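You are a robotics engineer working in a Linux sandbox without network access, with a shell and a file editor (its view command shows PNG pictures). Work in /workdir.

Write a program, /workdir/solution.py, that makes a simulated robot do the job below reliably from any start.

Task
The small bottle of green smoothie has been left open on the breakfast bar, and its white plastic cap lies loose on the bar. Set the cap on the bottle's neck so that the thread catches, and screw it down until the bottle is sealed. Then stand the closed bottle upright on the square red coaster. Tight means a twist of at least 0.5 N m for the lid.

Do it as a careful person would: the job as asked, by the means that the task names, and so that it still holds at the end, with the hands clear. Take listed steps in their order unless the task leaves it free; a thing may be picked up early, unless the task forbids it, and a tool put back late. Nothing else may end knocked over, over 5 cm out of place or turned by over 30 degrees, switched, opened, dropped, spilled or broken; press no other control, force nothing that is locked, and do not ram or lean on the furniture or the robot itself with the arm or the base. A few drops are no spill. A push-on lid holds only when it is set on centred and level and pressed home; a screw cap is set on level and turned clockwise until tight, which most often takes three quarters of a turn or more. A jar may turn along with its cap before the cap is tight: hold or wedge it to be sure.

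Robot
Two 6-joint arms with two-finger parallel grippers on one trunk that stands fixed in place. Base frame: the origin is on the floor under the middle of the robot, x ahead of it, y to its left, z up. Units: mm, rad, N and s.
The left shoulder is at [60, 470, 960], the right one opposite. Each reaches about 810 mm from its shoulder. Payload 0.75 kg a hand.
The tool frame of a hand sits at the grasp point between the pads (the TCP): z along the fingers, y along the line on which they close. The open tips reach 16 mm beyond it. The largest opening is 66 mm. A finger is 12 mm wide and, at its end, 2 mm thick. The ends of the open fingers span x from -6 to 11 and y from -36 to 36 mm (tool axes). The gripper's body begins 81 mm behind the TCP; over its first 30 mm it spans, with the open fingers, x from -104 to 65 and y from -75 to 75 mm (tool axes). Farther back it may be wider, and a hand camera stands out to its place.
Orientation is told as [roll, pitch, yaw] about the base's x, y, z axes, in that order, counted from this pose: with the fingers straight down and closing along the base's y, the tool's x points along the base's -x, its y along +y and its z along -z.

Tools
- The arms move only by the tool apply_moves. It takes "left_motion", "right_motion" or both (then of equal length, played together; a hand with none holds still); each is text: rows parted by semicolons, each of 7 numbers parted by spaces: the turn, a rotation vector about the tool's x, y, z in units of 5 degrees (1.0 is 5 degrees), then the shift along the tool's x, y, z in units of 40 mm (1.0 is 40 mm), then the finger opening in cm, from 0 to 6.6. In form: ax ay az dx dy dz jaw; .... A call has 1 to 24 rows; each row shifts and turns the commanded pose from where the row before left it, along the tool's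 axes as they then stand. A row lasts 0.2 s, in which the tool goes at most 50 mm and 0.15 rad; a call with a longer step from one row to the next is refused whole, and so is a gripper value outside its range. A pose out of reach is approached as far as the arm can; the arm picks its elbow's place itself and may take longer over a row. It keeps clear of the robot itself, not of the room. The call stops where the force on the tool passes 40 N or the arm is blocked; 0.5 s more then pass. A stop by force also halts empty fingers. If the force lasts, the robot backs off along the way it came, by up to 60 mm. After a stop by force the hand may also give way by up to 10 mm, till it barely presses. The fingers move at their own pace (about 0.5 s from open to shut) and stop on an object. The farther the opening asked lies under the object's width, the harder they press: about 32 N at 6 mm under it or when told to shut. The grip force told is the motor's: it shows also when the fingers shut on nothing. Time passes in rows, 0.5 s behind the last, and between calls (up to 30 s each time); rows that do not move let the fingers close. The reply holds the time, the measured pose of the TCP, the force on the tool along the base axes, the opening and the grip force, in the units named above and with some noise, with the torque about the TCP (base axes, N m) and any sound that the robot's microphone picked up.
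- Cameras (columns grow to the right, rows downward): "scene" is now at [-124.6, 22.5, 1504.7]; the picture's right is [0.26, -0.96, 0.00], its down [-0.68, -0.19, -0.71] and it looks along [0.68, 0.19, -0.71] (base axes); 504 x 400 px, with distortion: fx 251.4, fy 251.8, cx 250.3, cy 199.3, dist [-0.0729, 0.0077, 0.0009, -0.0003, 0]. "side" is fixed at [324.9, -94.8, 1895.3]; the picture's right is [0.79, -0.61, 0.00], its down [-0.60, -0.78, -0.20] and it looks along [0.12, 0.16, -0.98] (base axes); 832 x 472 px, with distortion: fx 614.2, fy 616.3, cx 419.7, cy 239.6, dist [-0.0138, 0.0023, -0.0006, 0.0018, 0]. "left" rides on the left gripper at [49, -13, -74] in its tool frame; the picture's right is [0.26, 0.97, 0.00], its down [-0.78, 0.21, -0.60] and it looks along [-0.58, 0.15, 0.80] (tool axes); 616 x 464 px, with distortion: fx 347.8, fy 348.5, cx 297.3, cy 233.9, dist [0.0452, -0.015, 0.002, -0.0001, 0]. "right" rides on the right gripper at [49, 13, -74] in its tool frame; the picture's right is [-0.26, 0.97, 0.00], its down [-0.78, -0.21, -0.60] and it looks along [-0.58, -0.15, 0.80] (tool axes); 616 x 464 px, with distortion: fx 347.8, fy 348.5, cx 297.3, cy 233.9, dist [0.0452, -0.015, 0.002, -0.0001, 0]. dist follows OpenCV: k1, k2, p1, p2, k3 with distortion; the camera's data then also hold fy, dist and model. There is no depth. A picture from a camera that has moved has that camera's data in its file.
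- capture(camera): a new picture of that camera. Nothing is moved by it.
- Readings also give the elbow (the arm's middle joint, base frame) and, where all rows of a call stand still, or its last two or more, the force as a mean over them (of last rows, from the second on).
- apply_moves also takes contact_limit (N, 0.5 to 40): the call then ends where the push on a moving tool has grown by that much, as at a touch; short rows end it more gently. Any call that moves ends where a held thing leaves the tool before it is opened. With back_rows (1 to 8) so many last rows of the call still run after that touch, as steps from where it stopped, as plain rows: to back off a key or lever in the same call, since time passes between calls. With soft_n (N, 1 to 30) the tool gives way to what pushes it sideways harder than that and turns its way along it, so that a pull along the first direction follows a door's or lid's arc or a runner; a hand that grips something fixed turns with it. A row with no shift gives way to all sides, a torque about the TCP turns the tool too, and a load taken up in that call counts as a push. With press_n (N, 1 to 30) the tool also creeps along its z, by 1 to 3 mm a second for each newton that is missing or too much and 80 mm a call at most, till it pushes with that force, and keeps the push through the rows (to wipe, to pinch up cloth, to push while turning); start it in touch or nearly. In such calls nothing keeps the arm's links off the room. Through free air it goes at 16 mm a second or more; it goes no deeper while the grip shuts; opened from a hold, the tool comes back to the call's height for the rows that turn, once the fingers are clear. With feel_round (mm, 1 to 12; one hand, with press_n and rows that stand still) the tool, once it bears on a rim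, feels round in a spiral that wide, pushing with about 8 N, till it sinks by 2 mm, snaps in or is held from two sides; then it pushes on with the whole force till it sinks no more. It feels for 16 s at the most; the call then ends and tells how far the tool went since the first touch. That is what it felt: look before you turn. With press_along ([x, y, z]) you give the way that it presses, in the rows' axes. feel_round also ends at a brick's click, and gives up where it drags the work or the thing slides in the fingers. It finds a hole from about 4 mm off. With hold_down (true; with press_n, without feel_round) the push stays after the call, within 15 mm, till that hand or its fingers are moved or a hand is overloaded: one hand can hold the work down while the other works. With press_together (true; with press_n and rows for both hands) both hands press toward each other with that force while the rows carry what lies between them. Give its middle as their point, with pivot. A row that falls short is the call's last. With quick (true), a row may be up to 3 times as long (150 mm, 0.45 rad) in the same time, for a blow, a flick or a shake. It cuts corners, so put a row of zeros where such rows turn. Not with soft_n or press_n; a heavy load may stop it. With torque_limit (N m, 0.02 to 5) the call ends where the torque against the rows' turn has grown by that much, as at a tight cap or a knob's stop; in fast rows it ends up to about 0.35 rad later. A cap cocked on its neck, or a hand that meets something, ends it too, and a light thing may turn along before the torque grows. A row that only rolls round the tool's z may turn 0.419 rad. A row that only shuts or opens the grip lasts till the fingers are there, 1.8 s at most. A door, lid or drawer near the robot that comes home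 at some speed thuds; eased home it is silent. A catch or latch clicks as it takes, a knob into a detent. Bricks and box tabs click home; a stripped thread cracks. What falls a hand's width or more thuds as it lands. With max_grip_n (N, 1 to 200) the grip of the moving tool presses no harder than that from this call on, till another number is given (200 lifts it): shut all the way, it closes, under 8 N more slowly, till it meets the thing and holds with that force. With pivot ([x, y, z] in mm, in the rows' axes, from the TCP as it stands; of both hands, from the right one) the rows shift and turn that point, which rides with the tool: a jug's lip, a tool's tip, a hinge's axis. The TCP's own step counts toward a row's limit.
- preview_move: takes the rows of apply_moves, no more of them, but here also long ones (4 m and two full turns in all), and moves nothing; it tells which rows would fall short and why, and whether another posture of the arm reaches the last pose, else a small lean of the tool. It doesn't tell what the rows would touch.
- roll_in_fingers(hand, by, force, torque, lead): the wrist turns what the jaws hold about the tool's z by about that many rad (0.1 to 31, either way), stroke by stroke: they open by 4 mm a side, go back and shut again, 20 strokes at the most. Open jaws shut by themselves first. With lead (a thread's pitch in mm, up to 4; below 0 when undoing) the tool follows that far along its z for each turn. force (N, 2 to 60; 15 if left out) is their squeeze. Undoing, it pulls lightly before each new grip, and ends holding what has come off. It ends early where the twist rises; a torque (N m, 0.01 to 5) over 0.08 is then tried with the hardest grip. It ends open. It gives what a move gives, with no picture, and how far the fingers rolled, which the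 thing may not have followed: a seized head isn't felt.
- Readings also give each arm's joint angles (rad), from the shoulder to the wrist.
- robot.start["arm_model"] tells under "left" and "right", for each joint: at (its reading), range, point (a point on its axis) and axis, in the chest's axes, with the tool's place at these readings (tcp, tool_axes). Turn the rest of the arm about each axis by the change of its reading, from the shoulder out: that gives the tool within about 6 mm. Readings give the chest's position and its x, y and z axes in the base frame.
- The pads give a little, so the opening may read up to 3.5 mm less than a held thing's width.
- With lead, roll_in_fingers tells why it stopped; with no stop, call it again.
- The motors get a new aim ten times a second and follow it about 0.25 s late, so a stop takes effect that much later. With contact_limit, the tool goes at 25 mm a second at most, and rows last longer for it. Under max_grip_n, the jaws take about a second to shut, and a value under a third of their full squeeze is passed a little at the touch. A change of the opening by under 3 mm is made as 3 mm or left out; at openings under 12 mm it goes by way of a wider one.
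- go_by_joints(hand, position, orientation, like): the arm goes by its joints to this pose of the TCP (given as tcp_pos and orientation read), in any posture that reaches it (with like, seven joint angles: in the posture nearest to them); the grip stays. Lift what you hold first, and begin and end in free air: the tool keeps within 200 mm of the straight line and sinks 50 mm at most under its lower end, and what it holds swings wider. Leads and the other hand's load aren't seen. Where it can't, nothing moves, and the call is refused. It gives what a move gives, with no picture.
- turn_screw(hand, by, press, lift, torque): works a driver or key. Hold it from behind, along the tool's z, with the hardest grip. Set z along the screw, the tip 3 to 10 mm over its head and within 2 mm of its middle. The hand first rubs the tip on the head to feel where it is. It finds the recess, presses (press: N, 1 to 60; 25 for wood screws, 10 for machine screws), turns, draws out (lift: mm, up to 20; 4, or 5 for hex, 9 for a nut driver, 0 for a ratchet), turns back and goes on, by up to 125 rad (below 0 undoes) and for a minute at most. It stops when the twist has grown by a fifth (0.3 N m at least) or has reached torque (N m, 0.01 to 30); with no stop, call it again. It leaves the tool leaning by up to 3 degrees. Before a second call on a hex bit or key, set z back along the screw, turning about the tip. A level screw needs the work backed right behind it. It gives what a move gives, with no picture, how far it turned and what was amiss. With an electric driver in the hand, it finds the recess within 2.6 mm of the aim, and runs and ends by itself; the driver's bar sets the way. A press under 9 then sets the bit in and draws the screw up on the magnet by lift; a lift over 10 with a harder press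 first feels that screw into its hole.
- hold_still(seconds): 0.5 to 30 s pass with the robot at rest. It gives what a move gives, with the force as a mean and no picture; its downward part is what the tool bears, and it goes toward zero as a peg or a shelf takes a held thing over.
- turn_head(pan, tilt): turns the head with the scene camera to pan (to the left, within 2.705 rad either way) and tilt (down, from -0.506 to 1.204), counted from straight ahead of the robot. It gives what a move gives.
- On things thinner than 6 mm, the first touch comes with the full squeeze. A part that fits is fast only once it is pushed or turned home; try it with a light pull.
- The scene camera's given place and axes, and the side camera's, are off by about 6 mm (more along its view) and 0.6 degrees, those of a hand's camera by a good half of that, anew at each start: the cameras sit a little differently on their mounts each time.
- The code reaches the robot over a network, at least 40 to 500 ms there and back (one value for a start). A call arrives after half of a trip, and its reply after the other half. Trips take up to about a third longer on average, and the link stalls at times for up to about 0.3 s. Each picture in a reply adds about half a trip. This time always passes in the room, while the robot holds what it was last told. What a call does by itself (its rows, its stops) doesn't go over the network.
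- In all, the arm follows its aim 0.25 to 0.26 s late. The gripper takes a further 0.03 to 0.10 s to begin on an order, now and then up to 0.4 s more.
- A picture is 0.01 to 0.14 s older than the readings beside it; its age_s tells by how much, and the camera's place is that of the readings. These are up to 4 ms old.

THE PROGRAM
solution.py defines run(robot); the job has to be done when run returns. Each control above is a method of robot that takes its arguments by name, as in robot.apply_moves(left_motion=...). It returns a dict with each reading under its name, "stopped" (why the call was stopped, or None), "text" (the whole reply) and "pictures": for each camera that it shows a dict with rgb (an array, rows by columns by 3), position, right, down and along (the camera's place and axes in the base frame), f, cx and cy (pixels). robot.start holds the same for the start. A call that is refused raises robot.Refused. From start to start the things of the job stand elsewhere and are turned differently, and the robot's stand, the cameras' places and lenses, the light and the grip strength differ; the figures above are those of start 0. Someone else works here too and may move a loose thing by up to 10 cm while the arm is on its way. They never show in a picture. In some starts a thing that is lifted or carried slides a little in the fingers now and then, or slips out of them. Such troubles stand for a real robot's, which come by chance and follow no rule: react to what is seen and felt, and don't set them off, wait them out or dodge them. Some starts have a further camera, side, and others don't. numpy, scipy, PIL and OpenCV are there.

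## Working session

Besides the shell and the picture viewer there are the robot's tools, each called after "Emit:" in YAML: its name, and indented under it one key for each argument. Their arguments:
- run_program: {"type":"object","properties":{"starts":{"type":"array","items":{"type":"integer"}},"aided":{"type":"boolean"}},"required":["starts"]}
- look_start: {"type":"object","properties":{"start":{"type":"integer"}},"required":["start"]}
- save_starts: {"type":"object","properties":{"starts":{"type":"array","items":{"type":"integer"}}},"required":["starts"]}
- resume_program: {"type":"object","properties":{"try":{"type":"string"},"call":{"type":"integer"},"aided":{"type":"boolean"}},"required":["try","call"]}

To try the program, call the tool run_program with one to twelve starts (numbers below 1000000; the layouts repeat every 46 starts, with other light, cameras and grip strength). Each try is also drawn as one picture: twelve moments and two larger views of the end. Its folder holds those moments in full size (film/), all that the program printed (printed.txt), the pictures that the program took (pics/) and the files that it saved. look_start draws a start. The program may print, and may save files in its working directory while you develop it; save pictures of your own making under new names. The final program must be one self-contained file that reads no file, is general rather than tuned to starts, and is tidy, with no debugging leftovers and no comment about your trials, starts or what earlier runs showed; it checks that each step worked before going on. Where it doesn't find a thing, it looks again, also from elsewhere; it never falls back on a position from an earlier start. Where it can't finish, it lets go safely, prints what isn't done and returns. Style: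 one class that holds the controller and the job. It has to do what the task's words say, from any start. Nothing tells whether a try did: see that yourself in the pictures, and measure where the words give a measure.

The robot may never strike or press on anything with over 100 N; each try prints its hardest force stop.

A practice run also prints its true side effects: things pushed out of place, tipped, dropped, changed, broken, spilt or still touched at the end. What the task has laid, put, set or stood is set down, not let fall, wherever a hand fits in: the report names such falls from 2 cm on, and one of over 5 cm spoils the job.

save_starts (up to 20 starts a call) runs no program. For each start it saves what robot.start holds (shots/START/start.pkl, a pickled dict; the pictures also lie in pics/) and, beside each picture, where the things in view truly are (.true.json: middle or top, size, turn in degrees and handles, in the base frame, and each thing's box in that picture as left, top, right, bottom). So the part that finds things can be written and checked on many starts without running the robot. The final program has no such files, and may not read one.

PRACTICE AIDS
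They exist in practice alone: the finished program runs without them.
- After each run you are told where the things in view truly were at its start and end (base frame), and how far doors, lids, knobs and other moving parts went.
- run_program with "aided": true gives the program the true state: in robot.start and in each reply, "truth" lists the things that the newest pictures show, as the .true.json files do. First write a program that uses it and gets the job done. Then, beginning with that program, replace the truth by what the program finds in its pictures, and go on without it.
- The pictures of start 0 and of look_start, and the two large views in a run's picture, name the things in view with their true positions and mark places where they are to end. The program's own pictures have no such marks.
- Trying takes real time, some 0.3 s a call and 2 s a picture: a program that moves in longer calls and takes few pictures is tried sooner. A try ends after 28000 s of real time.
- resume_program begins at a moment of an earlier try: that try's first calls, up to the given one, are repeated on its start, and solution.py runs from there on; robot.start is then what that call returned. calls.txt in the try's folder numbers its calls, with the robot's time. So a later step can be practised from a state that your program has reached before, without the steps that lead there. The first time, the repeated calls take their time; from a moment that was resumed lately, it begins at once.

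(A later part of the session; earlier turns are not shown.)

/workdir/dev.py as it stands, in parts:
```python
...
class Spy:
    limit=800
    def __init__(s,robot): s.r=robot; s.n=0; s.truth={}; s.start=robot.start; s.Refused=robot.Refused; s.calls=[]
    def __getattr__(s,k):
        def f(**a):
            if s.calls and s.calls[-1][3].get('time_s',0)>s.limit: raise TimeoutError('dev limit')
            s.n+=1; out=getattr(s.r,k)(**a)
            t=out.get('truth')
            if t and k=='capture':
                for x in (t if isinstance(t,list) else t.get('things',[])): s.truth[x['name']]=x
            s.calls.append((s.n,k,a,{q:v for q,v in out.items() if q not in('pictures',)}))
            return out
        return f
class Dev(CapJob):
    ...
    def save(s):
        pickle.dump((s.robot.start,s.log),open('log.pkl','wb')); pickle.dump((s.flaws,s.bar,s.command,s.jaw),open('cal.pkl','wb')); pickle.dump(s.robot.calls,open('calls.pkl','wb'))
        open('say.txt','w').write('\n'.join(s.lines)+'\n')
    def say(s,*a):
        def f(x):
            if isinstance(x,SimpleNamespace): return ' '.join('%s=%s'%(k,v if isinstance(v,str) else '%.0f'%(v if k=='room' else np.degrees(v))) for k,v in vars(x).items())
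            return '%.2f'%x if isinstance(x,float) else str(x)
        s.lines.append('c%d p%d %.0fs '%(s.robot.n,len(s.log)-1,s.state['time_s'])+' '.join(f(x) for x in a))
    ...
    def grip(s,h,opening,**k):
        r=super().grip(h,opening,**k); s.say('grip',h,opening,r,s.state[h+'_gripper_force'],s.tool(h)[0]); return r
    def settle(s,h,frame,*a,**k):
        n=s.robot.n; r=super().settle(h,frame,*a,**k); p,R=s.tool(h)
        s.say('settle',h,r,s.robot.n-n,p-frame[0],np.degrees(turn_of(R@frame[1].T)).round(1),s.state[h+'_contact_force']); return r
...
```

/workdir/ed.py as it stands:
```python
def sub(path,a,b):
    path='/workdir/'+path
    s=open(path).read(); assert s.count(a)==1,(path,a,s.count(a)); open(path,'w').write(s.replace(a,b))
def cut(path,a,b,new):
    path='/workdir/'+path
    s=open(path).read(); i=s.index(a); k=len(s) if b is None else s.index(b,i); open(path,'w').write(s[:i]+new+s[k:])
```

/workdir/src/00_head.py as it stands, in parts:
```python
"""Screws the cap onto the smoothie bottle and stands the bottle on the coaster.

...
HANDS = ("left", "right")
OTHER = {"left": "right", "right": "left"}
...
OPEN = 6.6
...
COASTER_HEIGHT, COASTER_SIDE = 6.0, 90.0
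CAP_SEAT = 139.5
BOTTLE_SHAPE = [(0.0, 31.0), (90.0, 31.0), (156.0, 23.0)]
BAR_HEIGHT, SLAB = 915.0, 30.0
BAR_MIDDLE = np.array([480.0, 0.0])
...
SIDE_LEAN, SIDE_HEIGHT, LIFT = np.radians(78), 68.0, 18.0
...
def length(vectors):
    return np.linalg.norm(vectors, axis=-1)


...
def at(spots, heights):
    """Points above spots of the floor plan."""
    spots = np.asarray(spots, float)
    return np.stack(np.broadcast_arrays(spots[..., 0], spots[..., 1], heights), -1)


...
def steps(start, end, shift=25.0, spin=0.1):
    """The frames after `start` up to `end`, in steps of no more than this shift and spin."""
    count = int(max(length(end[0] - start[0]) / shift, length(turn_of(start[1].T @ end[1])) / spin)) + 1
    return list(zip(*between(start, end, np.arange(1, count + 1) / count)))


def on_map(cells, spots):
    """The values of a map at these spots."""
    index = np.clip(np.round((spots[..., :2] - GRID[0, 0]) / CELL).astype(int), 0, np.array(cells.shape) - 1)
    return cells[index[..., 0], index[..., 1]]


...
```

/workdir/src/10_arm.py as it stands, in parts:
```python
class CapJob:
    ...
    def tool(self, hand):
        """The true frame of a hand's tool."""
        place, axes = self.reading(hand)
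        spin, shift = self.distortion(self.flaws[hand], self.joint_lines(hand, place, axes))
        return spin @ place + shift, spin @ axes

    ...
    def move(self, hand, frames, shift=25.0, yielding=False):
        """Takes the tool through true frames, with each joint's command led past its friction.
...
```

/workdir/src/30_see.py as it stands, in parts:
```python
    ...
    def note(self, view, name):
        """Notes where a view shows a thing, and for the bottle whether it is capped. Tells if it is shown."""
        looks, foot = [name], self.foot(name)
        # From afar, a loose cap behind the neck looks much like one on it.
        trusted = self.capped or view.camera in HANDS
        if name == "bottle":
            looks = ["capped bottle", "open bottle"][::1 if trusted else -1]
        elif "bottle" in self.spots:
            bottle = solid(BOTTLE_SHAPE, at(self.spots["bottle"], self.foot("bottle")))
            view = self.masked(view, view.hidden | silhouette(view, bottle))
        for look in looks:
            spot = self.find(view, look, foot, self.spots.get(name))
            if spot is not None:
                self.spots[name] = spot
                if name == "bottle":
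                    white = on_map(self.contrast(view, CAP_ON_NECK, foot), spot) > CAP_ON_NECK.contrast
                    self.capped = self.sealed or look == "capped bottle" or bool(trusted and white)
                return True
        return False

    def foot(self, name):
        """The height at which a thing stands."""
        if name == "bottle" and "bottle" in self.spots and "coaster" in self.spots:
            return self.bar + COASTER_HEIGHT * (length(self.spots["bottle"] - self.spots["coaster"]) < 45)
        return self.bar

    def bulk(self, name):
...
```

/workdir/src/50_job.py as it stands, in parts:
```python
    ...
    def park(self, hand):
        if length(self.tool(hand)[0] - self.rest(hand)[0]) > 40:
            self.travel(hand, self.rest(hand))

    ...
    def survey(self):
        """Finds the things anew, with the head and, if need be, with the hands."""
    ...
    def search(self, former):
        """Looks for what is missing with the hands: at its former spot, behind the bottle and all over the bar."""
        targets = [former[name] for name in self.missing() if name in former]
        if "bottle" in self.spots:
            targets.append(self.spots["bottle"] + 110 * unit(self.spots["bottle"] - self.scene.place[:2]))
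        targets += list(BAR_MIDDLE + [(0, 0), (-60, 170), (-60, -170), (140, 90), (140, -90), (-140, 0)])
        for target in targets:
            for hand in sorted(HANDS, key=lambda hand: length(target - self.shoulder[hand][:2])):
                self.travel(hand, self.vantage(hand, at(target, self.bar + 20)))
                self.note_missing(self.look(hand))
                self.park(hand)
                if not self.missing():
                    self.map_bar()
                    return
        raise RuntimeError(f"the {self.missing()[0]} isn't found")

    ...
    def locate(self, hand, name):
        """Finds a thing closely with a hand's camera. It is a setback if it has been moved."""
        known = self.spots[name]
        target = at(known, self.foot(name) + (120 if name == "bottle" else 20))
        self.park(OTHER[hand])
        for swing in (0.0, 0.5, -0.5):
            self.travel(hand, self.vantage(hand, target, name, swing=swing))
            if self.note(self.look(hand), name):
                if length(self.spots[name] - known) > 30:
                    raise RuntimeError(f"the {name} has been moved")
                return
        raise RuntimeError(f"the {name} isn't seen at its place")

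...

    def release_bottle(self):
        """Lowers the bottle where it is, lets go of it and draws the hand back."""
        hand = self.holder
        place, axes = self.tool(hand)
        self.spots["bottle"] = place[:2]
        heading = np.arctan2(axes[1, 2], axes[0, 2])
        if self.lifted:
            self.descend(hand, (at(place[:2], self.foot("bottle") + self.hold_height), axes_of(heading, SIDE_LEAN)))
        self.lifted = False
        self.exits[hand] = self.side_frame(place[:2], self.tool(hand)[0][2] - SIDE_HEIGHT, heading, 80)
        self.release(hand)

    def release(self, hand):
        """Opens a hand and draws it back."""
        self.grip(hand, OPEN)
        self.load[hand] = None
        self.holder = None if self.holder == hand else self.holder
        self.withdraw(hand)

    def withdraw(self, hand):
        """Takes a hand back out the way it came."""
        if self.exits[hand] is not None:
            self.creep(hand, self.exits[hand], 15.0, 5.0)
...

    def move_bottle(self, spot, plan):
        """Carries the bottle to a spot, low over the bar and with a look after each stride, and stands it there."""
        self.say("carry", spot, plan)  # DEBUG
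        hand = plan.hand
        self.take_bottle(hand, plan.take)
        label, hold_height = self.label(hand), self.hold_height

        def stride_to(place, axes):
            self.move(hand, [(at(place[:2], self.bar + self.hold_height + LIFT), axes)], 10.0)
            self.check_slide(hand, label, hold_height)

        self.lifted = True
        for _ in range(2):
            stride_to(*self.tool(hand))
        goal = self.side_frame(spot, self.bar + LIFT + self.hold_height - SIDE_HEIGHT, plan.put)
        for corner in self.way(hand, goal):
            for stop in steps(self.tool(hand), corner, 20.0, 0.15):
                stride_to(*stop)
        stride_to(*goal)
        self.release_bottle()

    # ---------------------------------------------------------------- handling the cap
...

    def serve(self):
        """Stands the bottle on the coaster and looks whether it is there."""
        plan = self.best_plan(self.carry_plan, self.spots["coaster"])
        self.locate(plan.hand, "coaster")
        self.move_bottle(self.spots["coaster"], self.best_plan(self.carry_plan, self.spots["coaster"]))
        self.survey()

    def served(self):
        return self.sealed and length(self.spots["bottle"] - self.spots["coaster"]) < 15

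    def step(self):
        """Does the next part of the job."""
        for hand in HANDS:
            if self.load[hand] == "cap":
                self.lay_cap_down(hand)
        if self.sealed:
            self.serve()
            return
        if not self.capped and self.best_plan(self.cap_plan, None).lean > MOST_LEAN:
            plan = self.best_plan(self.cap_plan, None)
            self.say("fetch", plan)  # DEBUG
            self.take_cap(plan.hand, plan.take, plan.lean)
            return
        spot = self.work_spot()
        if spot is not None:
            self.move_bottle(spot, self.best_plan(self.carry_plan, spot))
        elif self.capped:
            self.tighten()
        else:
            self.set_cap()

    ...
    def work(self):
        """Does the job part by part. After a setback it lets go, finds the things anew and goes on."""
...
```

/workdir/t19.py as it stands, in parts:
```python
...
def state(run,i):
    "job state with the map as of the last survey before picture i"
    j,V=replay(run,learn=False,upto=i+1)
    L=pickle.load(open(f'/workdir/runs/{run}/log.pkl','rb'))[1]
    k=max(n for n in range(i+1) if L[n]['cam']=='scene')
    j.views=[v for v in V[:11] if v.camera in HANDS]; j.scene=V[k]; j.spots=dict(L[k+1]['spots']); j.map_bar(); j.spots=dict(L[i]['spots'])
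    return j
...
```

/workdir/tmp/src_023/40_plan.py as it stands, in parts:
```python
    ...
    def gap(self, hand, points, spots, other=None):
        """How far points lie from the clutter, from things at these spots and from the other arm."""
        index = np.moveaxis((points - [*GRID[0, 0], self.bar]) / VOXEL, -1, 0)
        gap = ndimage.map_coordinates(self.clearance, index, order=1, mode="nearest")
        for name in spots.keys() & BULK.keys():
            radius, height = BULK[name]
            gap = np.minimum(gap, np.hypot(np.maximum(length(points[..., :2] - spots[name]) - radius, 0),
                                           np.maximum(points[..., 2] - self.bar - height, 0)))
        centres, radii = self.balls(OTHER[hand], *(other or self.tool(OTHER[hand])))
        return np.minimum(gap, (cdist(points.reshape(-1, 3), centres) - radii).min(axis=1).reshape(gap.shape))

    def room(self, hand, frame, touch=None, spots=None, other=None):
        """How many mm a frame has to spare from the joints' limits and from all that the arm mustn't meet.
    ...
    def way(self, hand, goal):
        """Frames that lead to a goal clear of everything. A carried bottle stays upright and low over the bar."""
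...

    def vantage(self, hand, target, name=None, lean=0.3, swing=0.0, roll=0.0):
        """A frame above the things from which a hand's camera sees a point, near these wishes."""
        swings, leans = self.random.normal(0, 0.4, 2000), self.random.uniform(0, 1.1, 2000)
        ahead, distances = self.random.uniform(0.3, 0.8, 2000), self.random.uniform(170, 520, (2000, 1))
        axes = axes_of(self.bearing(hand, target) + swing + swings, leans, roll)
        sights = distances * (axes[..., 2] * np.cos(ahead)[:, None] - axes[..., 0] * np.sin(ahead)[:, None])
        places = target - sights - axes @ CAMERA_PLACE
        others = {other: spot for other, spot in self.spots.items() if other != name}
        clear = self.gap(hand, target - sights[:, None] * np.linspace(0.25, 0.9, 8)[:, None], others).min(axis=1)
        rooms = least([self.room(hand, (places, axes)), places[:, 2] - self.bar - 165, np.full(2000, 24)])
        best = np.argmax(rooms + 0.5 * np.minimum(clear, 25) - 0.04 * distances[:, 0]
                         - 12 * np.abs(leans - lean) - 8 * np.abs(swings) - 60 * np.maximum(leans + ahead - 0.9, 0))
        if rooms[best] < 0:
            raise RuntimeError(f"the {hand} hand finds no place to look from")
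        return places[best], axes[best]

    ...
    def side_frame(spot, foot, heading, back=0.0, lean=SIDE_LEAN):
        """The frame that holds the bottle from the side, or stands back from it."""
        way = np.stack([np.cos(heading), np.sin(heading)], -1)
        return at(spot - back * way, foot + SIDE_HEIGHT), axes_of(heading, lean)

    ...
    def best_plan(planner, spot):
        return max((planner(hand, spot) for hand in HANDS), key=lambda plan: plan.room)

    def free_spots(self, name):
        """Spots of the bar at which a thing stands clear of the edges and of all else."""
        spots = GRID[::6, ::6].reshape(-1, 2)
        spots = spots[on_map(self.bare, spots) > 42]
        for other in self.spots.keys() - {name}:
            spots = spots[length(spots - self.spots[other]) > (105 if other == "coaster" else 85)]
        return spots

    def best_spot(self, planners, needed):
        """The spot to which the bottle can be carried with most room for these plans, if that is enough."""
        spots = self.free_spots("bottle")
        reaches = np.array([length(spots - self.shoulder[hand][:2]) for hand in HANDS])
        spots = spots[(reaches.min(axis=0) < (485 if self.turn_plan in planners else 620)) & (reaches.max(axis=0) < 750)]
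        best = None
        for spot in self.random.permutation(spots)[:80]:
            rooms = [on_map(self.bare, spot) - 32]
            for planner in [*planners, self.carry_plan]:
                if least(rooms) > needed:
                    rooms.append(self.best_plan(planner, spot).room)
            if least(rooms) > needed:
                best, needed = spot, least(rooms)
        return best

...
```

```bash
cd /workdir && python3 - <<'E'
from ed import *
sub('src/30_see.py','''            looks = ["capped bottle", "open bottle"][::1 if trusted else -1]
''','''            looks = ["capped bottle", "open bottle"][:1 if self.sealed else 2][::1 if trusted else -1]
''')
sub('src/30_see.py','self.capped = self.sealed or look == "capped bottle" or bool(trusted and white)','self.capped = look == "capped bottle" or bool(trusted and white)')
sub('src/30_see.py','''            return self.bar + COASTER_HEIGHT * (length(self.spots["bottle"] - self.spots["coaster"]) < 45)
        return self.bar
''','''            return self.bar + COASTER_HEIGHT * (self.off_coaster() < COASTER_SIDE / 2)
        return self.bar

    def off_coaster(self):
        """How far the bottle is from the coaster's middle."""
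        return length(self.spots["bottle"] - self.spots["coaster"])
''')
sub('src/40_plan.py','''            gap = np.minimum(gap, np.hypot(np.maximum(length(points[..., :2] - spots[name]) - radius, 0),
                                           np.maximum(points[..., 2] - self.bar - height, 0)))
''','''            gap = np.minimum(gap, np.hypot(np.maximum(length(points[..., :2] - spots[name]) - radius, 0),
                                           np.maximum(points[..., 2] - self.bar - height - LIFT * self.lifted, 0)))
''')
sub('src/40_plan.py','''    def best_spot(''','''    def level_spot(self, hand):
        """The nearest spot at which the bottle that a hand carries doesn't come to stand on the coaster's rim."""
        place, axes = self.tool(hand)
        spots = np.r_[[self.spots["coaster"]], self.free_spots("bottle")]
        rooms = self.room(hand, (at(spots, place[2]), axes), "bottle")
        return spots[np.argmin(length(spots - place[:2]) - 10 * np.minimum(rooms, 0))]

    def best_spot(''')
sub('src/00_head.py','CAP_SEAT = 139.5\n','CAP_SEAT = 139.5\nON_COASTER, OFF_COASTER = 12.0, 90.0\n')
sub('src/50_job.py','''        self.park(OTHER[hand])
        for swing''','''        if self.holder is None:
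            self.park(OTHER[hand])
        for swing''')
sub('src/50_job.py','length(self.spots[name] - known) > 30:','length(self.spots[name] - known) > 35:')
cut('src/50_job.py','    def release_bottle(','    def release(','''    def release_bottle(self):
        """Sets the bottle down, lets go of it and draws the hand back."""
        hand = self.holder
        place, axes = self.tool(hand)
        self.spots["bottle"] = place[:2]
        heading = np.arctan2(axes[1, 2], axes[0, 2])

        def over_spot(foot):
            return self.side_frame(self.spots["bottle"], foot + self.hold_height - SIDE_HEIGHT, heading)

        if self.lifted:
            if ON_COASTER < self.off_coaster() < OFF_COASTER:
                self.move(hand, [over_spot(self.bar + LIFT)], 10.0)
                self.spots["bottle"] = self.level_spot(hand)
                self.say("level spot", self.spots["bottle"], place, self.spots["coaster"])  # DEBUG
                self.creep(hand, over_spot(self.bar + LIFT), 20.0, 3.0)
            self.descend(hand, over_spot(self.foot("bottle")))
        self.lifted = False
        self.exits[hand] = self.side_frame(self.spots["bottle"], self.tool(hand)[0][2] - SIDE_HEIGHT, heading, 80)
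        self.release(hand)

''')
sub('src/50_job.py','''    def move_bottle(self, spot, plan):
        """Carries the bottle to a spot, low over the bar and with a look after each stride, and stands it there."""''','''    def carry_bottle(self, spot, plan):
        """Carries the bottle over a spot, low over the bar and with a look at it after each stride."""''')
sub('src/50_job.py','''        stride_to(*goal)
        self.release_bottle()
''','''        stride_to(*goal)
        self.spots["bottle"] = spot
''')
cut('src/50_job.py','    def serve(self):','    def step(self):','''    def serve(self):
        """Stands the bottle on the coaster, once the free hand has seen that this still lies under it."""
        self.locate(self.best_plan(self.carry_plan, self.spots["coaster"]).hand, "coaster")
        plan = self.best_plan(self.carry_plan, self.spots["coaster"])
        self.carry_bottle(self.spots["coaster"], plan)
        self.locate(OTHER[plan.hand], "coaster")
        self.park(OTHER[plan.hand])
        self.release_bottle()
        self.survey()

    def served(self):
        """Whether the job is done. Where the head leaves a doubt, a hand looks closely."""
        if self.sealed and ON_COASTER < self.off_coaster() < COASTER_SIDE / 2:
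            hand = self.nearest_first(self.spots["coaster"])[0]
            for name in ("bottle", "coaster"):
                self.locate(hand, name)
            self.park(hand)
        return self.sealed and self.off_coaster() <= ON_COASTER

''')
sub('src/50_job.py','''            self.move_bottle(spot, self.best_plan(self.carry_plan, spot))
''','''            self.carry_bottle(spot, self.best_plan(self.carry_plan, spot))
            self.release_bottle()
''')
sub('src/50_job.py','for hand in sorted(HANDS, key=lambda hand: length(target - self.shoulder[hand][:2])):','for hand in self.nearest_first(target):')
sub('src/40_plan.py','''    def vantage(''','''    def nearest_first(self, spot):
        return sorted(HANDS, key=lambda hand: length(spot - self.shoulder[hand][:2]))

    def vantage(''')
E
cat > inj.py <<'E'
MODES=@@
class Inj(Dev):
    mode=None; stage=''; fired=False
    def fire(s,m):
        if s.mode==m and not s.fired: s.fired=True; s.say('INJECT',m); print('inject',m); return True
    def shift(s,name,d):
        a=np.random.default_rng(int(s.spots[name][0])).uniform(0,7); best=None
        for k in range(12):
            p=s.spots[name]+d*np.array([np.cos(a+k*.52),np.sin(a+k*.52)])
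            sc=min([on_map(s.bare,p),60,(640-p[0])]+[length(p-q)-70 for n,q in s.spots.items() if n!=name])
            if best is None or sc>best[0]+3: best=sc,p
        s.say('shifted',best[1]-s.spots[name]); s.spots[name]=best[1]
    def slip(s,h):
        j=s.jaw[h]; s.grip(h,OPEN); s.grip(h,j)
    def locate(s,h,name):
        super().locate(h,name)
        for m,n,d,st in (('capmoved','cap',60,None),('bottle70','bottle',70,None),('bottle25','bottle',25,None),('neck50','bottle',50,'set'),('coaster40','coaster',40,None),('coaster70','coaster',70,None),('coaster25','coaster',25,None)):
            if n==name and st in(None,s.stage) and s.fire(m): s.shift(n,d)
    def set_cap(s):
        s.stage='set'
        try: super().set_cap()
        finally: s.stage=''
    def travel(s,h,goal):
        if s.load[h]=='cap' and s.fire('droplow'): s.slip(h)
        if s.load[h]=='cap' and s.fire('dropmid'):
            w=s.way(h,goal); fr=[s.tool(h)]
            for f in w: fr+=steps(fr[-1],f)
            s.move(h,[f for f in fr[1:int(len(fr)*.7)]],30.); s.slip(h)
        super().travel(h,goal)
        if s.load[h]=='cap' and s.fire('drophigh'): s.slip(h)
    def descend(s,h,frame):
        for m,d in (('cocked3',3),('cocked6',6)):
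            if s.load[h]=='cap' and s.fire(m):
                s.settle(h,(frame[0]+[d*.7,d*.7,11],frame[1])); s.slip(h)
        return super().descend(h,frame)
    def creep(s,h,frame,*a,**k):
        if k.get('within')==1.2 and s.fire('caplate'): frame=frame[0]+frame[1][:,1]*22,frame[1]
        return super().creep(h,frame,*a,**k)
def run(robot):
    j=Inj(robot); lid=[x for x in robot.start['truth'] if x['name']=='smoothie bottle'][0]['centre']
    j.mode=min(MODES,key=lambda m:length(np.array(m[0])-lid[:2]))[1]
    try: j.work()
    except TimeoutError: print('dev limit')
    except Exception: print(traceback.format_exc()[-900:])
    finally: j.save(); print('t %.0f'%j.state['time_s'])
E
cat > mkinj.py <<'E'
import sys,pickle,glob,os
M=[]
for a in sys.argv[1:]:
    n,m=a.split(':'); f=sorted(glob.glob(f'runs/0*_start{int(n)%46}/log.pkl'))[-1]; st=pickle.load(open(f,'rb'))[0]
    M.append(([x for x in st['truth'] if x['name']=='smoothie bottle'][0]['centre'][:2],m))
open('tmp/inj.py','w').write(open('inj.py').read().replace('@@',repr(M))); os.system('./dv.sh tmp/inj.py'); print(M)
E
sed -i 's/limit=800/limit=950/' dev.py
python3 mkinj.py 25:none 17:capmoved 18:bottle70 19:bottle25 21:neck50 22:coaster40 29:coaster70 8:dropmid 9:drophigh 11:cocked3 13:cocked6 14:caplate; grep -n "move_bottle" src/*
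```

```text
[([528.0, -65.0], 'none'), ([409.0, 30.0], 'capmoved'), ([441.0, 28.0], 'bottle70'), ([412.0, 74.0], 'bottle25'), ([446.0, 106.0], 'neck50'), ([438.0, 36.0], 'coaster40'), ([418.0, -27.0], 'coaster70'), ([475.0, -224.0], 'dropmid'), ([466.0, -125.0], 'drophigh'), ([397.0, 20.0], 'cocked3'), ([454.0, 82.0], 'cocked6'), ([496.0, -23.0], 'caplate')]
```

Emit:
run_program:
  starts: [25,63,64,65,67,68,75,54,55,57,59,60]
  aided: true

```text
start 25: the program ran to its end; ended at 952 s after 450 calls; force stops 0; side effects: smoothie bottle is still touched; picture: runs/024_start25/film.png
truly, at the start (base frame, mm): smoothie bottle middle [528.0, -65.0, 989.0], turned -20.0 degrees; coaster middle [579.0, 60.0, 918.0], turned 168.0 degrees; spray bottle trigger middle [402.0, -382.0, 1140.0], turned to -0.0 degrees (shut 0.0, open 20.0); print button middle [455.0, -177.0, 951.0], slid to -0.0 (shut 0.0, open 2.0); date labeler middle [490.0, -203.0, 940.0], turned 180.0 degrees; spray bottle middle [370.0, -400.0, 1050.0], turned -150.0 degrees; lid middle [430.0, 110.0, 922.0], turned 180.0 degrees; disposer button middle [510.0, -340.0, 928.0], slid to -0.0 (shut 0.0, open 5.0)
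truly, at the end (base frame, mm): smoothie bottle middle [579.0, 60.0, 995.0], turned 26.0 degrees; coaster middle [579.0, 60.0, 918.0], turned 168.0 degrees; lid middle [579.0, 60.0, 1065.0], turned -75.0 degrees; spray bottle trigger middle [402.0, -382.0, 1140.0], turned to -0.0 degrees (shut 0.0, open 20.0); spray bottle middle [370.0, -400.0, 1050.0], turned -150.0 degrees; print button middle [455.0, -177.0, 951.0], slid to -0.0 (shut 0.0, open 2.0); date labeler middle [490.0, -203.0, 940.0], turned 180.0 degrees; dish brush middle [430.0, -650.0, 935.0], turned -100.0 degrees; kitchen scale middle [850.0, -150.0, 924.0], turned 180.0 degrees; filter faucet lever middle [645.0, -340.0, 955.0], turned to -0.0 degrees (shut 0.0, open 50.0); disposer button middle [510.0, -340.0, 928.0], slid to -0.0 (shut 0.0, open 5.0)
truly, parts that move: spray bottle trigger turns from 0 (shut) to 20 (open) degrees: -0 at the start, -0 to -0 on the way, -0 at the end; print button slides from 0 (shut) to 2 (open) mm: -0 at the start, -0 to -0 on the way, -0 at the end; disposer button slides from 0 (shut) to 5 (open) mm: -0 at the start, -0 to -0 on the way, -0 at the end; filter faucet lever turns from 0 (shut) to 50 (open) degrees: -0 at the start, -0 to -0 on the way, -0 at the end; kitchen scale tare button slides from 0 (shut) to 2 (open) mm: -0 at the start, -0 to -0 on the way, -0 at the end
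Setback: the bottle slides in the fingers.
Setback: the bottle slides in the fingers.
Setback: the cap isn't under the fingers.
Setback: the bottle slides in the fingers.
dev limit
t 951

start 63: the program ran to its end; ended at 654 s after 328 calls; force stops 0; side effects: none; picture: runs/024_start63/film.png
truly, at the start (base frame, mm): smoothie bottle middle [409.0, 30.0, 989.0], turned -70.0 degrees; coaster middle [572.0, 176.0, 918.0], turned -77.0 degrees; spray bottle trigger middle [402.0, -332.0, 1140.0], turned to -0.0 degrees (shut 0.0, open 20.0); spray bottle middle [370.0, -350.0, 1050.0], turned -150.0 degrees; lid middle [430.0, 160.0, 922.0], turned -180.0 degrees; dish brush middle [430.0, -600.0, 935.0], turned -100.0 degrees; disposer button middle [510.0, -290.0, 928.0], slid to -0.0 (shut 0.0, open 5.0); date labeler middle [490.0, -153.0, 940.0], turned -180.0 degrees; print button middle [455.0, -127.0, 951.0], slid to -0.0 (shut 0.0, open 2.0); filter faucet lever middle [645.0, -290.0, 955.0], turned to -0.0 degrees (shut 0.0, open 50.0)
truly, at the end (base frame, mm): smoothie bottle middle [573.0, 176.0, 995.0], turned -65.0 degrees; coaster middle [572.0, 176.0, 918.0], turned -77.0 degrees; spray bottle trigger middle [402.0, -332.0, 1140.0], turned to -0.0 degrees (shut 0.0, open 20.0); spray bottle middle [370.0, -350.0, 1050.0], turned -150.0 degrees; dish brush middle [430.0, -600.0, 935.0], turned -100.0 degrees; disposer button middle [510.0, -290.0, 928.0], slid to -0.0 (shut 0.0, open 5.0)
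truly, parts that move: spray bottle trigger turns from 0 (shut) to 20 (open) degrees: -0 at the start, -0 to -0 on the way, -0 at the end; disposer button slides from 0 (shut) to 5 (open) mm: -0 at the start, -0 to -0 on the way, -0 at the end; print button slides from 0 (shut) to 2 (open) mm: -0 at the start, -0 to -0 on the way, -0 at the end; filter faucet lever turns from 0 (shut) to 50 (open) degrees: -0 at the start, -0 to -0 on the way, -0 at the end; kitchen scale tare button slides from 0 (shut) to 2 (open) mm: -0 at the start, -0 to -0 on the way, -0 at the end
Setback: the bottle slides in the fingers.
inject capmoved
Setback: the cap isn't under the fingers.
The bottle is sealed and stands on the coaster.
t 653

start 64: the program ran to its end; ended at 618 s after 384 calls; force stops 0; side effects: none; picture: runs/024_start64/film.png
truly, at the start (base frame, mm): smoothie bottle middle [441.0, 28.0, 989.0], turned 126.0 degrees; coaster middle [618.0, 10.0, 918.0], turned -78.0 degrees; lid middle [480.0, 110.0, 922.0], turned 180.0 degrees; print button middle [505.0, -177.0, 951.0], slid to -0.0 (shut 0.0, open 2.0); spray bottle trigger middle [452.0, -382.0, 1140.0], turned to -0.0 degrees (shut 0.0, open 20.0); spray bottle middle [420.0, -400.0, 1050.0], turned -150.0 degrees; date labeler middle [540.0, -203.0, 940.0], turned 180.0 degrees; disposer button middle [560.0, -340.0, 928.0], slid to -0.0 (shut 0.0, open 5.0)
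truly, at the end (base frame, mm): smoothie bottle middle [616.0, 9.0, 995.0], turned 135.0 degrees; coaster middle [618.0, 10.0, 918.0], turned -78.0 degrees; spray bottle trigger middle [452.0, -382.0, 1140.0], turned to -0.0 degrees (shut 0.0, open 20.0); spray bottle middle [420.0, -400.0, 1050.0], turned -150.0 degrees; dish brush middle [480.0, -650.0, 935.0], turned -100.0 degrees
truly, parts that move: print button slides from 0 (shut) to 2 (open) mm: -0 at the start, -0 to -0 on the way, -0 at the end; spray bottle trigger turns from 0 (shut) to 20 (open) degrees: -0 at the start, -0 to -0 on the way, -0 at the end; disposer button slides from 0 (shut) to 5 (open) mm: -0 at the start, -0 to -0 on the way, -0 at the end; filter faucet lever turns from 0 (shut) to 50 (open) degrees: -0 at the start, -0 to -0 on the way, -0 at the end; kitchen scale tare button slides from 0 (shut) to 2 (open) mm: -0 at the start, -0 to -0 on the way, -0 at the end
inject bottle70
Setback: the bottle isn't in front of the fingers.
Setback: the cap isn't under the fingers.
Setback: the bottle slides in the fingers.
The bottle is sealed and stands on the coaster.
t 617

start 65: the simulator could not run this start; take another

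start 67: the program ran to its end; ended at 745 s after 440 calls; force stops 0; side effects: none; picture: runs/024_start67/film.png
truly, at the start (base frame, mm): smoothie bottle middle [446.0, 106.0, 989.0], turned -113.0 degrees; coaster middle [599.0, 235.0, 918.0], turned 172.0 degrees; spray bottle trigger middle [402.0, -282.0, 1140.0], turned to -0.0 degrees (shut 0.0, open 20.0); spray bottle middle [370.0, -300.0, 1050.0], turned -150.0 degrees; dish brush middle [430.0, -550.0, 935.0], turned -100.0 degrees; lid middle [430.0, 210.0, 922.0], turned -180.0 degrees; disposer button middle [510.0, -240.0, 928.0], slid to -0.0 (shut 0.0, open 5.0); print button middle [455.0, -77.0, 951.0], slid to -0.0 (shut 0.0, open 2.0)
truly, at the end (base frame, mm): smoothie bottle middle [603.0, 239.0, 995.0], turned -121.0 degrees; coaster middle [599.0, 235.0, 918.0], turned 172.0 degrees; dish brush middle [430.0, -550.0, 935.0], turned -100.0 degrees; spray bottle trigger middle [402.0, -282.0, 1140.0], turned to -0.0 degrees (shut 0.0, open 20.0); spray bottle middle [370.0, -300.0, 1050.0], turned -150.0 degrees
truly, parts that move: spray bottle trigger turns from 0 (shut) to 20 (open) degrees: -0 at the start, -0 to -0 on the way, -0 at the end; disposer button slides from 0 (shut) to 5 (open) mm: -0 at the start, -0 to -0 on the way, -0 at the end; print button slides from 0 (shut) to 2 (open) mm: -0 at the start, -0 to -0 on the way, -0 at the end; kitchen scale tare button slides from 0 (shut) to 2 (open) mm: -0 at the start, -0 to -0 on the way, -0 at the end; filter faucet lever turns from 0 (shut) to 50 (open) degrees: -0 at the start, -0 to -0 on the way, -0 at the end
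inject neck50
Setback: the neck isn't under the cap.
Setback: the bottle slides in the fingers.
Setback: the bottle slides in the fingers.
The bottle is sealed and stands on the coaster.
t 745

start 68: the program ran to its end; ended at 481 s after 324 calls; force stops 0; side effects: none; picture: runs/024_start68/film.png
truly, at the start (base frame, mm): smoothie bottle middle [438.0, 36.0, 989.0], turned -34.0 degrees; coaster middle [591.0, 1.0, 918.0], turned 117.0 degrees; spray bottle trigger middle [452.0, -382.0, 1140.0], turned to -0.0 degrees (shut 0.0, open 20.0); spray bottle middle [420.0, -400.0, 1050.0], turned -150.0 degrees; lid middle [480.0, 110.0, 922.0], turned -180.0 degrees; dish brush middle [480.0, -650.0, 935.0], turned -100.0 degrees; disposer button middle [560.0, -340.0, 928.0], slid to -0.0 (shut 0.0, open 5.0); date labeler middle [540.0, -203.0, 940.0], turned -180.0 degrees; print button middle [505.0, -177.0, 951.0], slid to -0.0 (shut 0.0, open 2.0)
truly, at the end (base frame, mm): smoothie bottle middle [596.0, 6.0, 995.0], turned -65.0 degrees; coaster middle [591.0, 0.0, 918.0], turned 117.0 degrees; spray bottle trigger middle [452.0, -382.0, 1140.0], turned to -0.0 degrees (shut 0.0, open 20.0); spray bottle middle [420.0, -400.0, 1050.0], turned -150.0 degrees; dish brush middle [480.0, -650.0, 935.0], turned -100.0 degrees
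truly, parts that move: spray bottle trigger turns from 0 (shut) to 20 (open) degrees: -0 at the start, -0 to -0 on the way, -0 at the end; disposer button slides from 0 (shut) to 5 (open) mm: -0 at the start, -0 to -0 on the way, -0 at the end; print button slides from 0 (shut) to 2 (open) mm: -0 at the start, -0 to -0 on the way, -0 at the end; filter faucet lever turns from 0 (shut) to 50 (open) degrees: -0 at the start, -0 to -0 on the way, -0 at the end; kitchen scale tare button slides from 0 (shut) to 2 (open) mm: -0 at the start, -0 to -0 on the way, -0 at the end
inject coaster40
Setback: the coaster has been moved.
The bottle is sealed and stands on the coaster.
t 481

start 75: the simulator could not run this start; take another

start 54: the program ran to its end; ended at 952 s after 281 calls; force stops 0; side effects: none; picture: runs/024_start54/film.png
truly, at the start (base frame, mm): smoothie bottle middle [475.0, -224.0, 989.0], turned 43.0 degrees; coaster middle [683.0, -151.0, 918.0], turned 20.0 degrees; print button middle [455.0, -327.0, 951.0], slid to -0.0 (shut 0.0, open 2.0); spray bottle trigger middle [402.0, -532.0, 1140.0], turned to -0.0 degrees (shut 0.0, open 20.0); lid middle [430.0, -40.0, 922.0], turned 180.0 degrees; date labeler middle [490.0, -353.0, 940.0], turned 180.0 degrees; spray bottle middle [370.0, -550.0, 1050.0], turned -150.0 degrees; disposer button middle [510.0, -490.0, 928.0], slid to -0.0 (shut 0.0, open 5.0)
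truly, at the end (base frame, mm): smoothie bottle middle [327.0, -178.0, 989.0], turned 43.0 degrees; coaster middle [683.0, -151.0, 918.0], turned 20.0 degrees; spray bottle trigger middle [402.0, -532.0, 1140.0], turned to -0.0 degrees (shut 0.0, open 20.0); spray bottle middle [370.0, -550.0, 1050.0], turned -150.0 degrees; disposer button middle [510.0, -490.0, 928.0], slid to -0.0 (shut 0.0, open 5.0); print button middle [455.0, -327.0, 951.0], slid to -0.0 (shut 0.0, open 2.0); date labeler middle [490.0, -353.0, 940.0], turned 180.0 degrees; dish brush middle [430.0, -800.0, 935.0], turned -100.0 degrees
truly, parts that move: print button slides from 0 (shut) to 2 (open) mm: -0 at the start, -0 to -0 on the way, -0 at the end; spray bottle trigger turns from 0 (shut) to 20 (open) degrees: -0 at the start, -0 to -0 on the way, -0 at the end; disposer button slides from 0 (shut) to 5 (open) mm: -0 at the start, -0 to -0 on the way, -0 at the end; filter faucet lever turns from 0 (shut) to 50 (open) degrees: -0 at the start, -0 to -0 on the way, -0 at the end; kitchen scale tare button slides from 0 (shut) to 2 (open) mm: -0 at the start, -0 to -0 on the way, -0 at the end
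inject dropmid
Setback: the cap isn't between the fingers.
Setback: the cap isn't found.
Setback: the cap isn't found.
Setback: the cap isn't found.
Setback: the cap isn't found.
dev limit
t 952

start 55: the program ran to its end; ended at 524 s after 317 calls; force stops 0; side effects: none; picture: runs/024_start55/film.png
truly, at the start (base frame, mm): smoothie bottle middle [466.0, -125.0, 989.0], turned 138.0 degrees; coaster middle [593.0, 43.0, 918.0], turned -141.0 degrees; spray bottle trigger middle [402.0, -432.0, 1140.0], turned to -0.0 degrees (shut 0.0, open 20.0); print button middle [455.0, -227.0, 951.0], slid to -0.0 (shut 0.0, open 2.0); lid middle [430.0, 60.0, 922.0], turned -180.0 degrees; spray bottle middle [370.0, -450.0, 1050.0], turned -150.0 degrees; date labeler middle [490.0, -253.0, 940.0], turned -180.0 degrees; disposer button middle [510.0, -390.0, 928.0], slid to -0.0 (shut 0.0, open 5.0)
truly, at the end (base frame, mm): smoothie bottle middle [592.0, 43.0, 995.0], turned 168.0 degrees; coaster middle [593.0, 43.0, 918.0], turned -141.0 degrees; spray bottle trigger middle [402.0, -432.0, 1140.0], turned to -0.0 degrees (shut 0.0, open 20.0); spray bottle middle [370.0, -450.0, 1050.0], turned -150.0 degrees; dish brush middle [430.0, -700.0, 935.0], turned -100.0 degrees; disposer button middle [510.0, -390.0, 928.0], slid to -0.0 (shut 0.0, open 5.0); date labeler middle [490.0, -253.0, 940.0], turned -180.0 degrees
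truly, parts that move: spray bottle trigger turns from 0 (shut) to 20 (open) degrees: -0 at the start, -0 to -0 on the way, -0 at the end; print button slides from 0 (shut) to 2 (open) mm: -0 at the start, -0 to -0 on the way, -0 at the end; disposer button slides from 0 (shut) to 5 (open) mm: -0 at the start, -0 to -0 on the way, -0 at the end; filter faucet lever turns from 0 (shut) to 50 (open) degrees: -0 at the start, -0 to -0 on the way, -0 at the end; kitchen scale tare button slides from 0 (shut) to 2 (open) mm: -0 at the start, -0 to -0 on the way, -0 at the end
Setback: the bottle slides in the fingers.
inject drophigh
Setback: the cap isn't between the fingers.
The bottle is sealed and stands on the coaster.
t 523

start 57: the program ran to its end; ended at 954 s after 298 calls; force stops 0; side effects: smoothie bottle tipped; picture: runs/024_start57/film.png
truly, at the start (base frame, mm): smoothie bottle middle [397.0, 20.0, 989.0], turned -93.0 degrees; coaster middle [549.0, 58.0, 918.0], turned -84.0 degrees; spray bottle trigger middle [402.0, -282.0, 1140.0], turned to -0.0 degrees (shut 0.0, open 20.0); spray bottle middle [370.0, -300.0, 1050.0], turned -150.0 degrees; dish brush middle [430.0, -550.0, 935.0], turned -100.0 degrees; lid middle [430.0, 210.0, 922.0], turned -180.0 degrees; print button middle [455.0, -77.0, 951.0], slid to -0.0 (shut 0.0, open 2.0); disposer button middle [510.0, -240.0, 928.0], slid to -0.0 (shut 0.0, open 5.0); date labeler middle [490.0, -103.0, 940.0], turned -180.0 degrees
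truly, at the end (base frame, mm): smoothie bottle middle [786.0, 353.0, 28.0], turned -96.0 degrees; coaster middle [549.0, 58.0, 918.0], turned -84.0 degrees; lid middle [367.0, 178.0, 922.0], turned 54.0 degrees; print button middle [455.0, -77.0, 951.0], slid to -0.0 (shut 0.0, open 2.0); dish brush middle [430.0, -550.0, 935.0], turned -100.0 degrees; spray bottle trigger middle [402.0, -282.0, 1140.0], turned to -0.0 degrees (shut 0.0, open 20.0); date labeler middle [490.0, -103.0, 940.0], turned -180.0 degrees; spray bottle middle [370.0, -300.0, 1050.0], turned -150.0 degrees; disposer button middle [510.0, -240.0, 928.0], slid to -0.0 (shut 0.0, open 5.0); kitchen scale tare button middle [795.0, 36.0, 934.0], slid to -0.0 (shut 0.0, open 2.0)
truly, parts that move: spray bottle trigger turns from 0 (shut) to 20 (open) degrees: -0 at the start, -0 to -0 on the way, -0 at the end; print button slides from 0 (shut) to 2 (open) mm: -0 at the start, -0 to -0 on the way, -0 at the end; disposer button slides from 0 (shut) to 5 (open) mm: -0 at the start, -0 to -0 on the way, -0 at the end; kitchen scale tare button slides from 0 (shut) to 2 (open) mm: -0 at the start, -0 to -0 on the way, -0 at the end; filter faucet lever turns from 0 (shut) to 50 (open) degrees: -0 at the start, -0 to -0 on the way, -0 at the end
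inject cocked3
Setback: the cap isn't between the fingers.
Setback: the bottle isn't found.
Setback: the bottle isn't found.
Setback: the bottle isn't found.
dev limit
t 954

start 59: the program ran to its end; ended at 954 s after 272 calls; force stops 0; side effects: smoothie bottle is still touched; picture: runs/024_start59/film.png
truly, at the start (base frame, mm): smoothie bottle middle [454.0, 82.0, 989.0], turned -67.0 degrees; coaster middle [621.0, 63.0, 918.0], turned 84.0 degrees; spray bottle trigger middle [402.0, -282.0, 1140.0], turned to -0.0 degrees (shut 0.0, open 20.0); spray bottle middle [370.0, -300.0, 1050.0], turned -150.0 degrees; dish brush middle [430.0, -550.0, 935.0], turned -100.0 degrees; lid middle [430.0, 210.0, 922.0], turned -180.0 degrees; print button middle [455.0, -77.0, 951.0], slid to -0.0 (shut 0.0, open 2.0); disposer button middle [510.0, -240.0, 928.0], slid to -0.0 (shut 0.0, open 5.0); date labeler middle [490.0, -103.0, 940.0], turned -180.0 degrees
truly, at the end (base frame, mm): smoothie bottle middle [206.0, 539.0, 1076.0], turned -16.0 degrees; coaster middle [621.0, 63.0, 918.0], turned 84.0 degrees; dish brush middle [430.0, -550.0, 935.0], turned -100.0 degrees; spray bottle trigger middle [402.0, -282.0, 1140.0], turned to -0.0 degrees (shut 0.0, open 20.0); spray bottle middle [370.0, -300.0, 1050.0], turned -150.0 degrees
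truly, parts that move: spray bottle trigger turns from 0 (shut) to 20 (open) degrees: -0 at the start, -0 to -0 on the way, -0 at the end; print button slides from 0 (shut) to 2 (open) mm: -0 at the start, -0 to -0 on the way, -0 at the end; disposer button slides from 0 (shut) to 5 (open) mm: -0 at the start, -0 to -0 on the way, -0 at the end; kitchen scale tare button slides from 0 (shut) to 2 (open) mm: -0 at the start, -0 to -0 on the way, -0 at the end; filter faucet lever turns from 0 (shut) to 50 (open) degrees: -0 at the start, -0 to -0 on the way, -0 at the end
inject cocked6
Setback: the cap isn't between the fingers.
Setback: the bottle isn't found.
Setback: the cap isn't found.
Setback: the bottle isn't found.
dev limit
t 954

start 60: the program ran to its end; ended at 522 s after 323 calls; force stops 1, the hardest at 41 N; side effects: none; picture: runs/024_start60/film.png
truly, at the start (base frame, mm): smoothie bottle middle [496.0, -23.0, 989.0], turned 128.0 degrees; coaster middle [531.0, 125.0, 918.0], turned 0.0 degrees; lid middle [430.0, 160.0, 922.0], turned 180.0 degrees; spray bottle trigger middle [402.0, -332.0, 1140.0], turned to -0.0 degrees (shut 0.0, open 20.0); print button middle [455.0, -127.0, 951.0], slid to -0.0 (shut 0.0, open 2.0); spray bottle middle [370.0, -350.0, 1050.0], turned -150.0 degrees; date labeler middle [490.0, -153.0, 940.0], turned 180.0 degrees; disposer button middle [510.0, -290.0, 928.0], slid to -0.0 (shut 0.0, open 5.0)
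truly, at the end (base frame, mm): smoothie bottle middle [533.0, 126.0, 995.0], turned 119.0 degrees; coaster middle [531.0, 125.0, 918.0], turned 0.0 degrees; spray bottle trigger middle [402.0, -332.0, 1140.0], turned to -0.0 degrees (shut 0.0, open 20.0); spray bottle middle [370.0, -350.0, 1050.0], turned -150.0 degrees; dish brush middle [430.0, -600.0, 935.0], turned -100.0 degrees
truly, parts that move: spray bottle trigger turns from 0 (shut) to 20 (open) degrees: -0 at the start, -0 to -0 on the way, -0 at the end; print button slides from 0 (shut) to 2 (open) mm: -0 at the start, -0 to -0 on the way, -0 at the end; disposer button slides from 0 (shut) to 5 (open) mm: -0 at the start, -0 to -0 on the way, -0 at the end; kitchen scale tare button slides from 0 (shut) to 2 (open) mm: -0 at the start, -0 to -0 on the way, -0 at the end; filter faucet lever turns from 0 (shut) to 50 (open) degrees: -0 at the start, -0 to -0 on the way, -0 at the end
inject caplate
Setback: the left hand was stopped: stopped in row 4 (left hand): the force on the tool passed its limit at 41 N (the readings are from after the stop); the commanded pose is now the measured one.
The bottle is sealed and stands on the coaster.
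t 521
```

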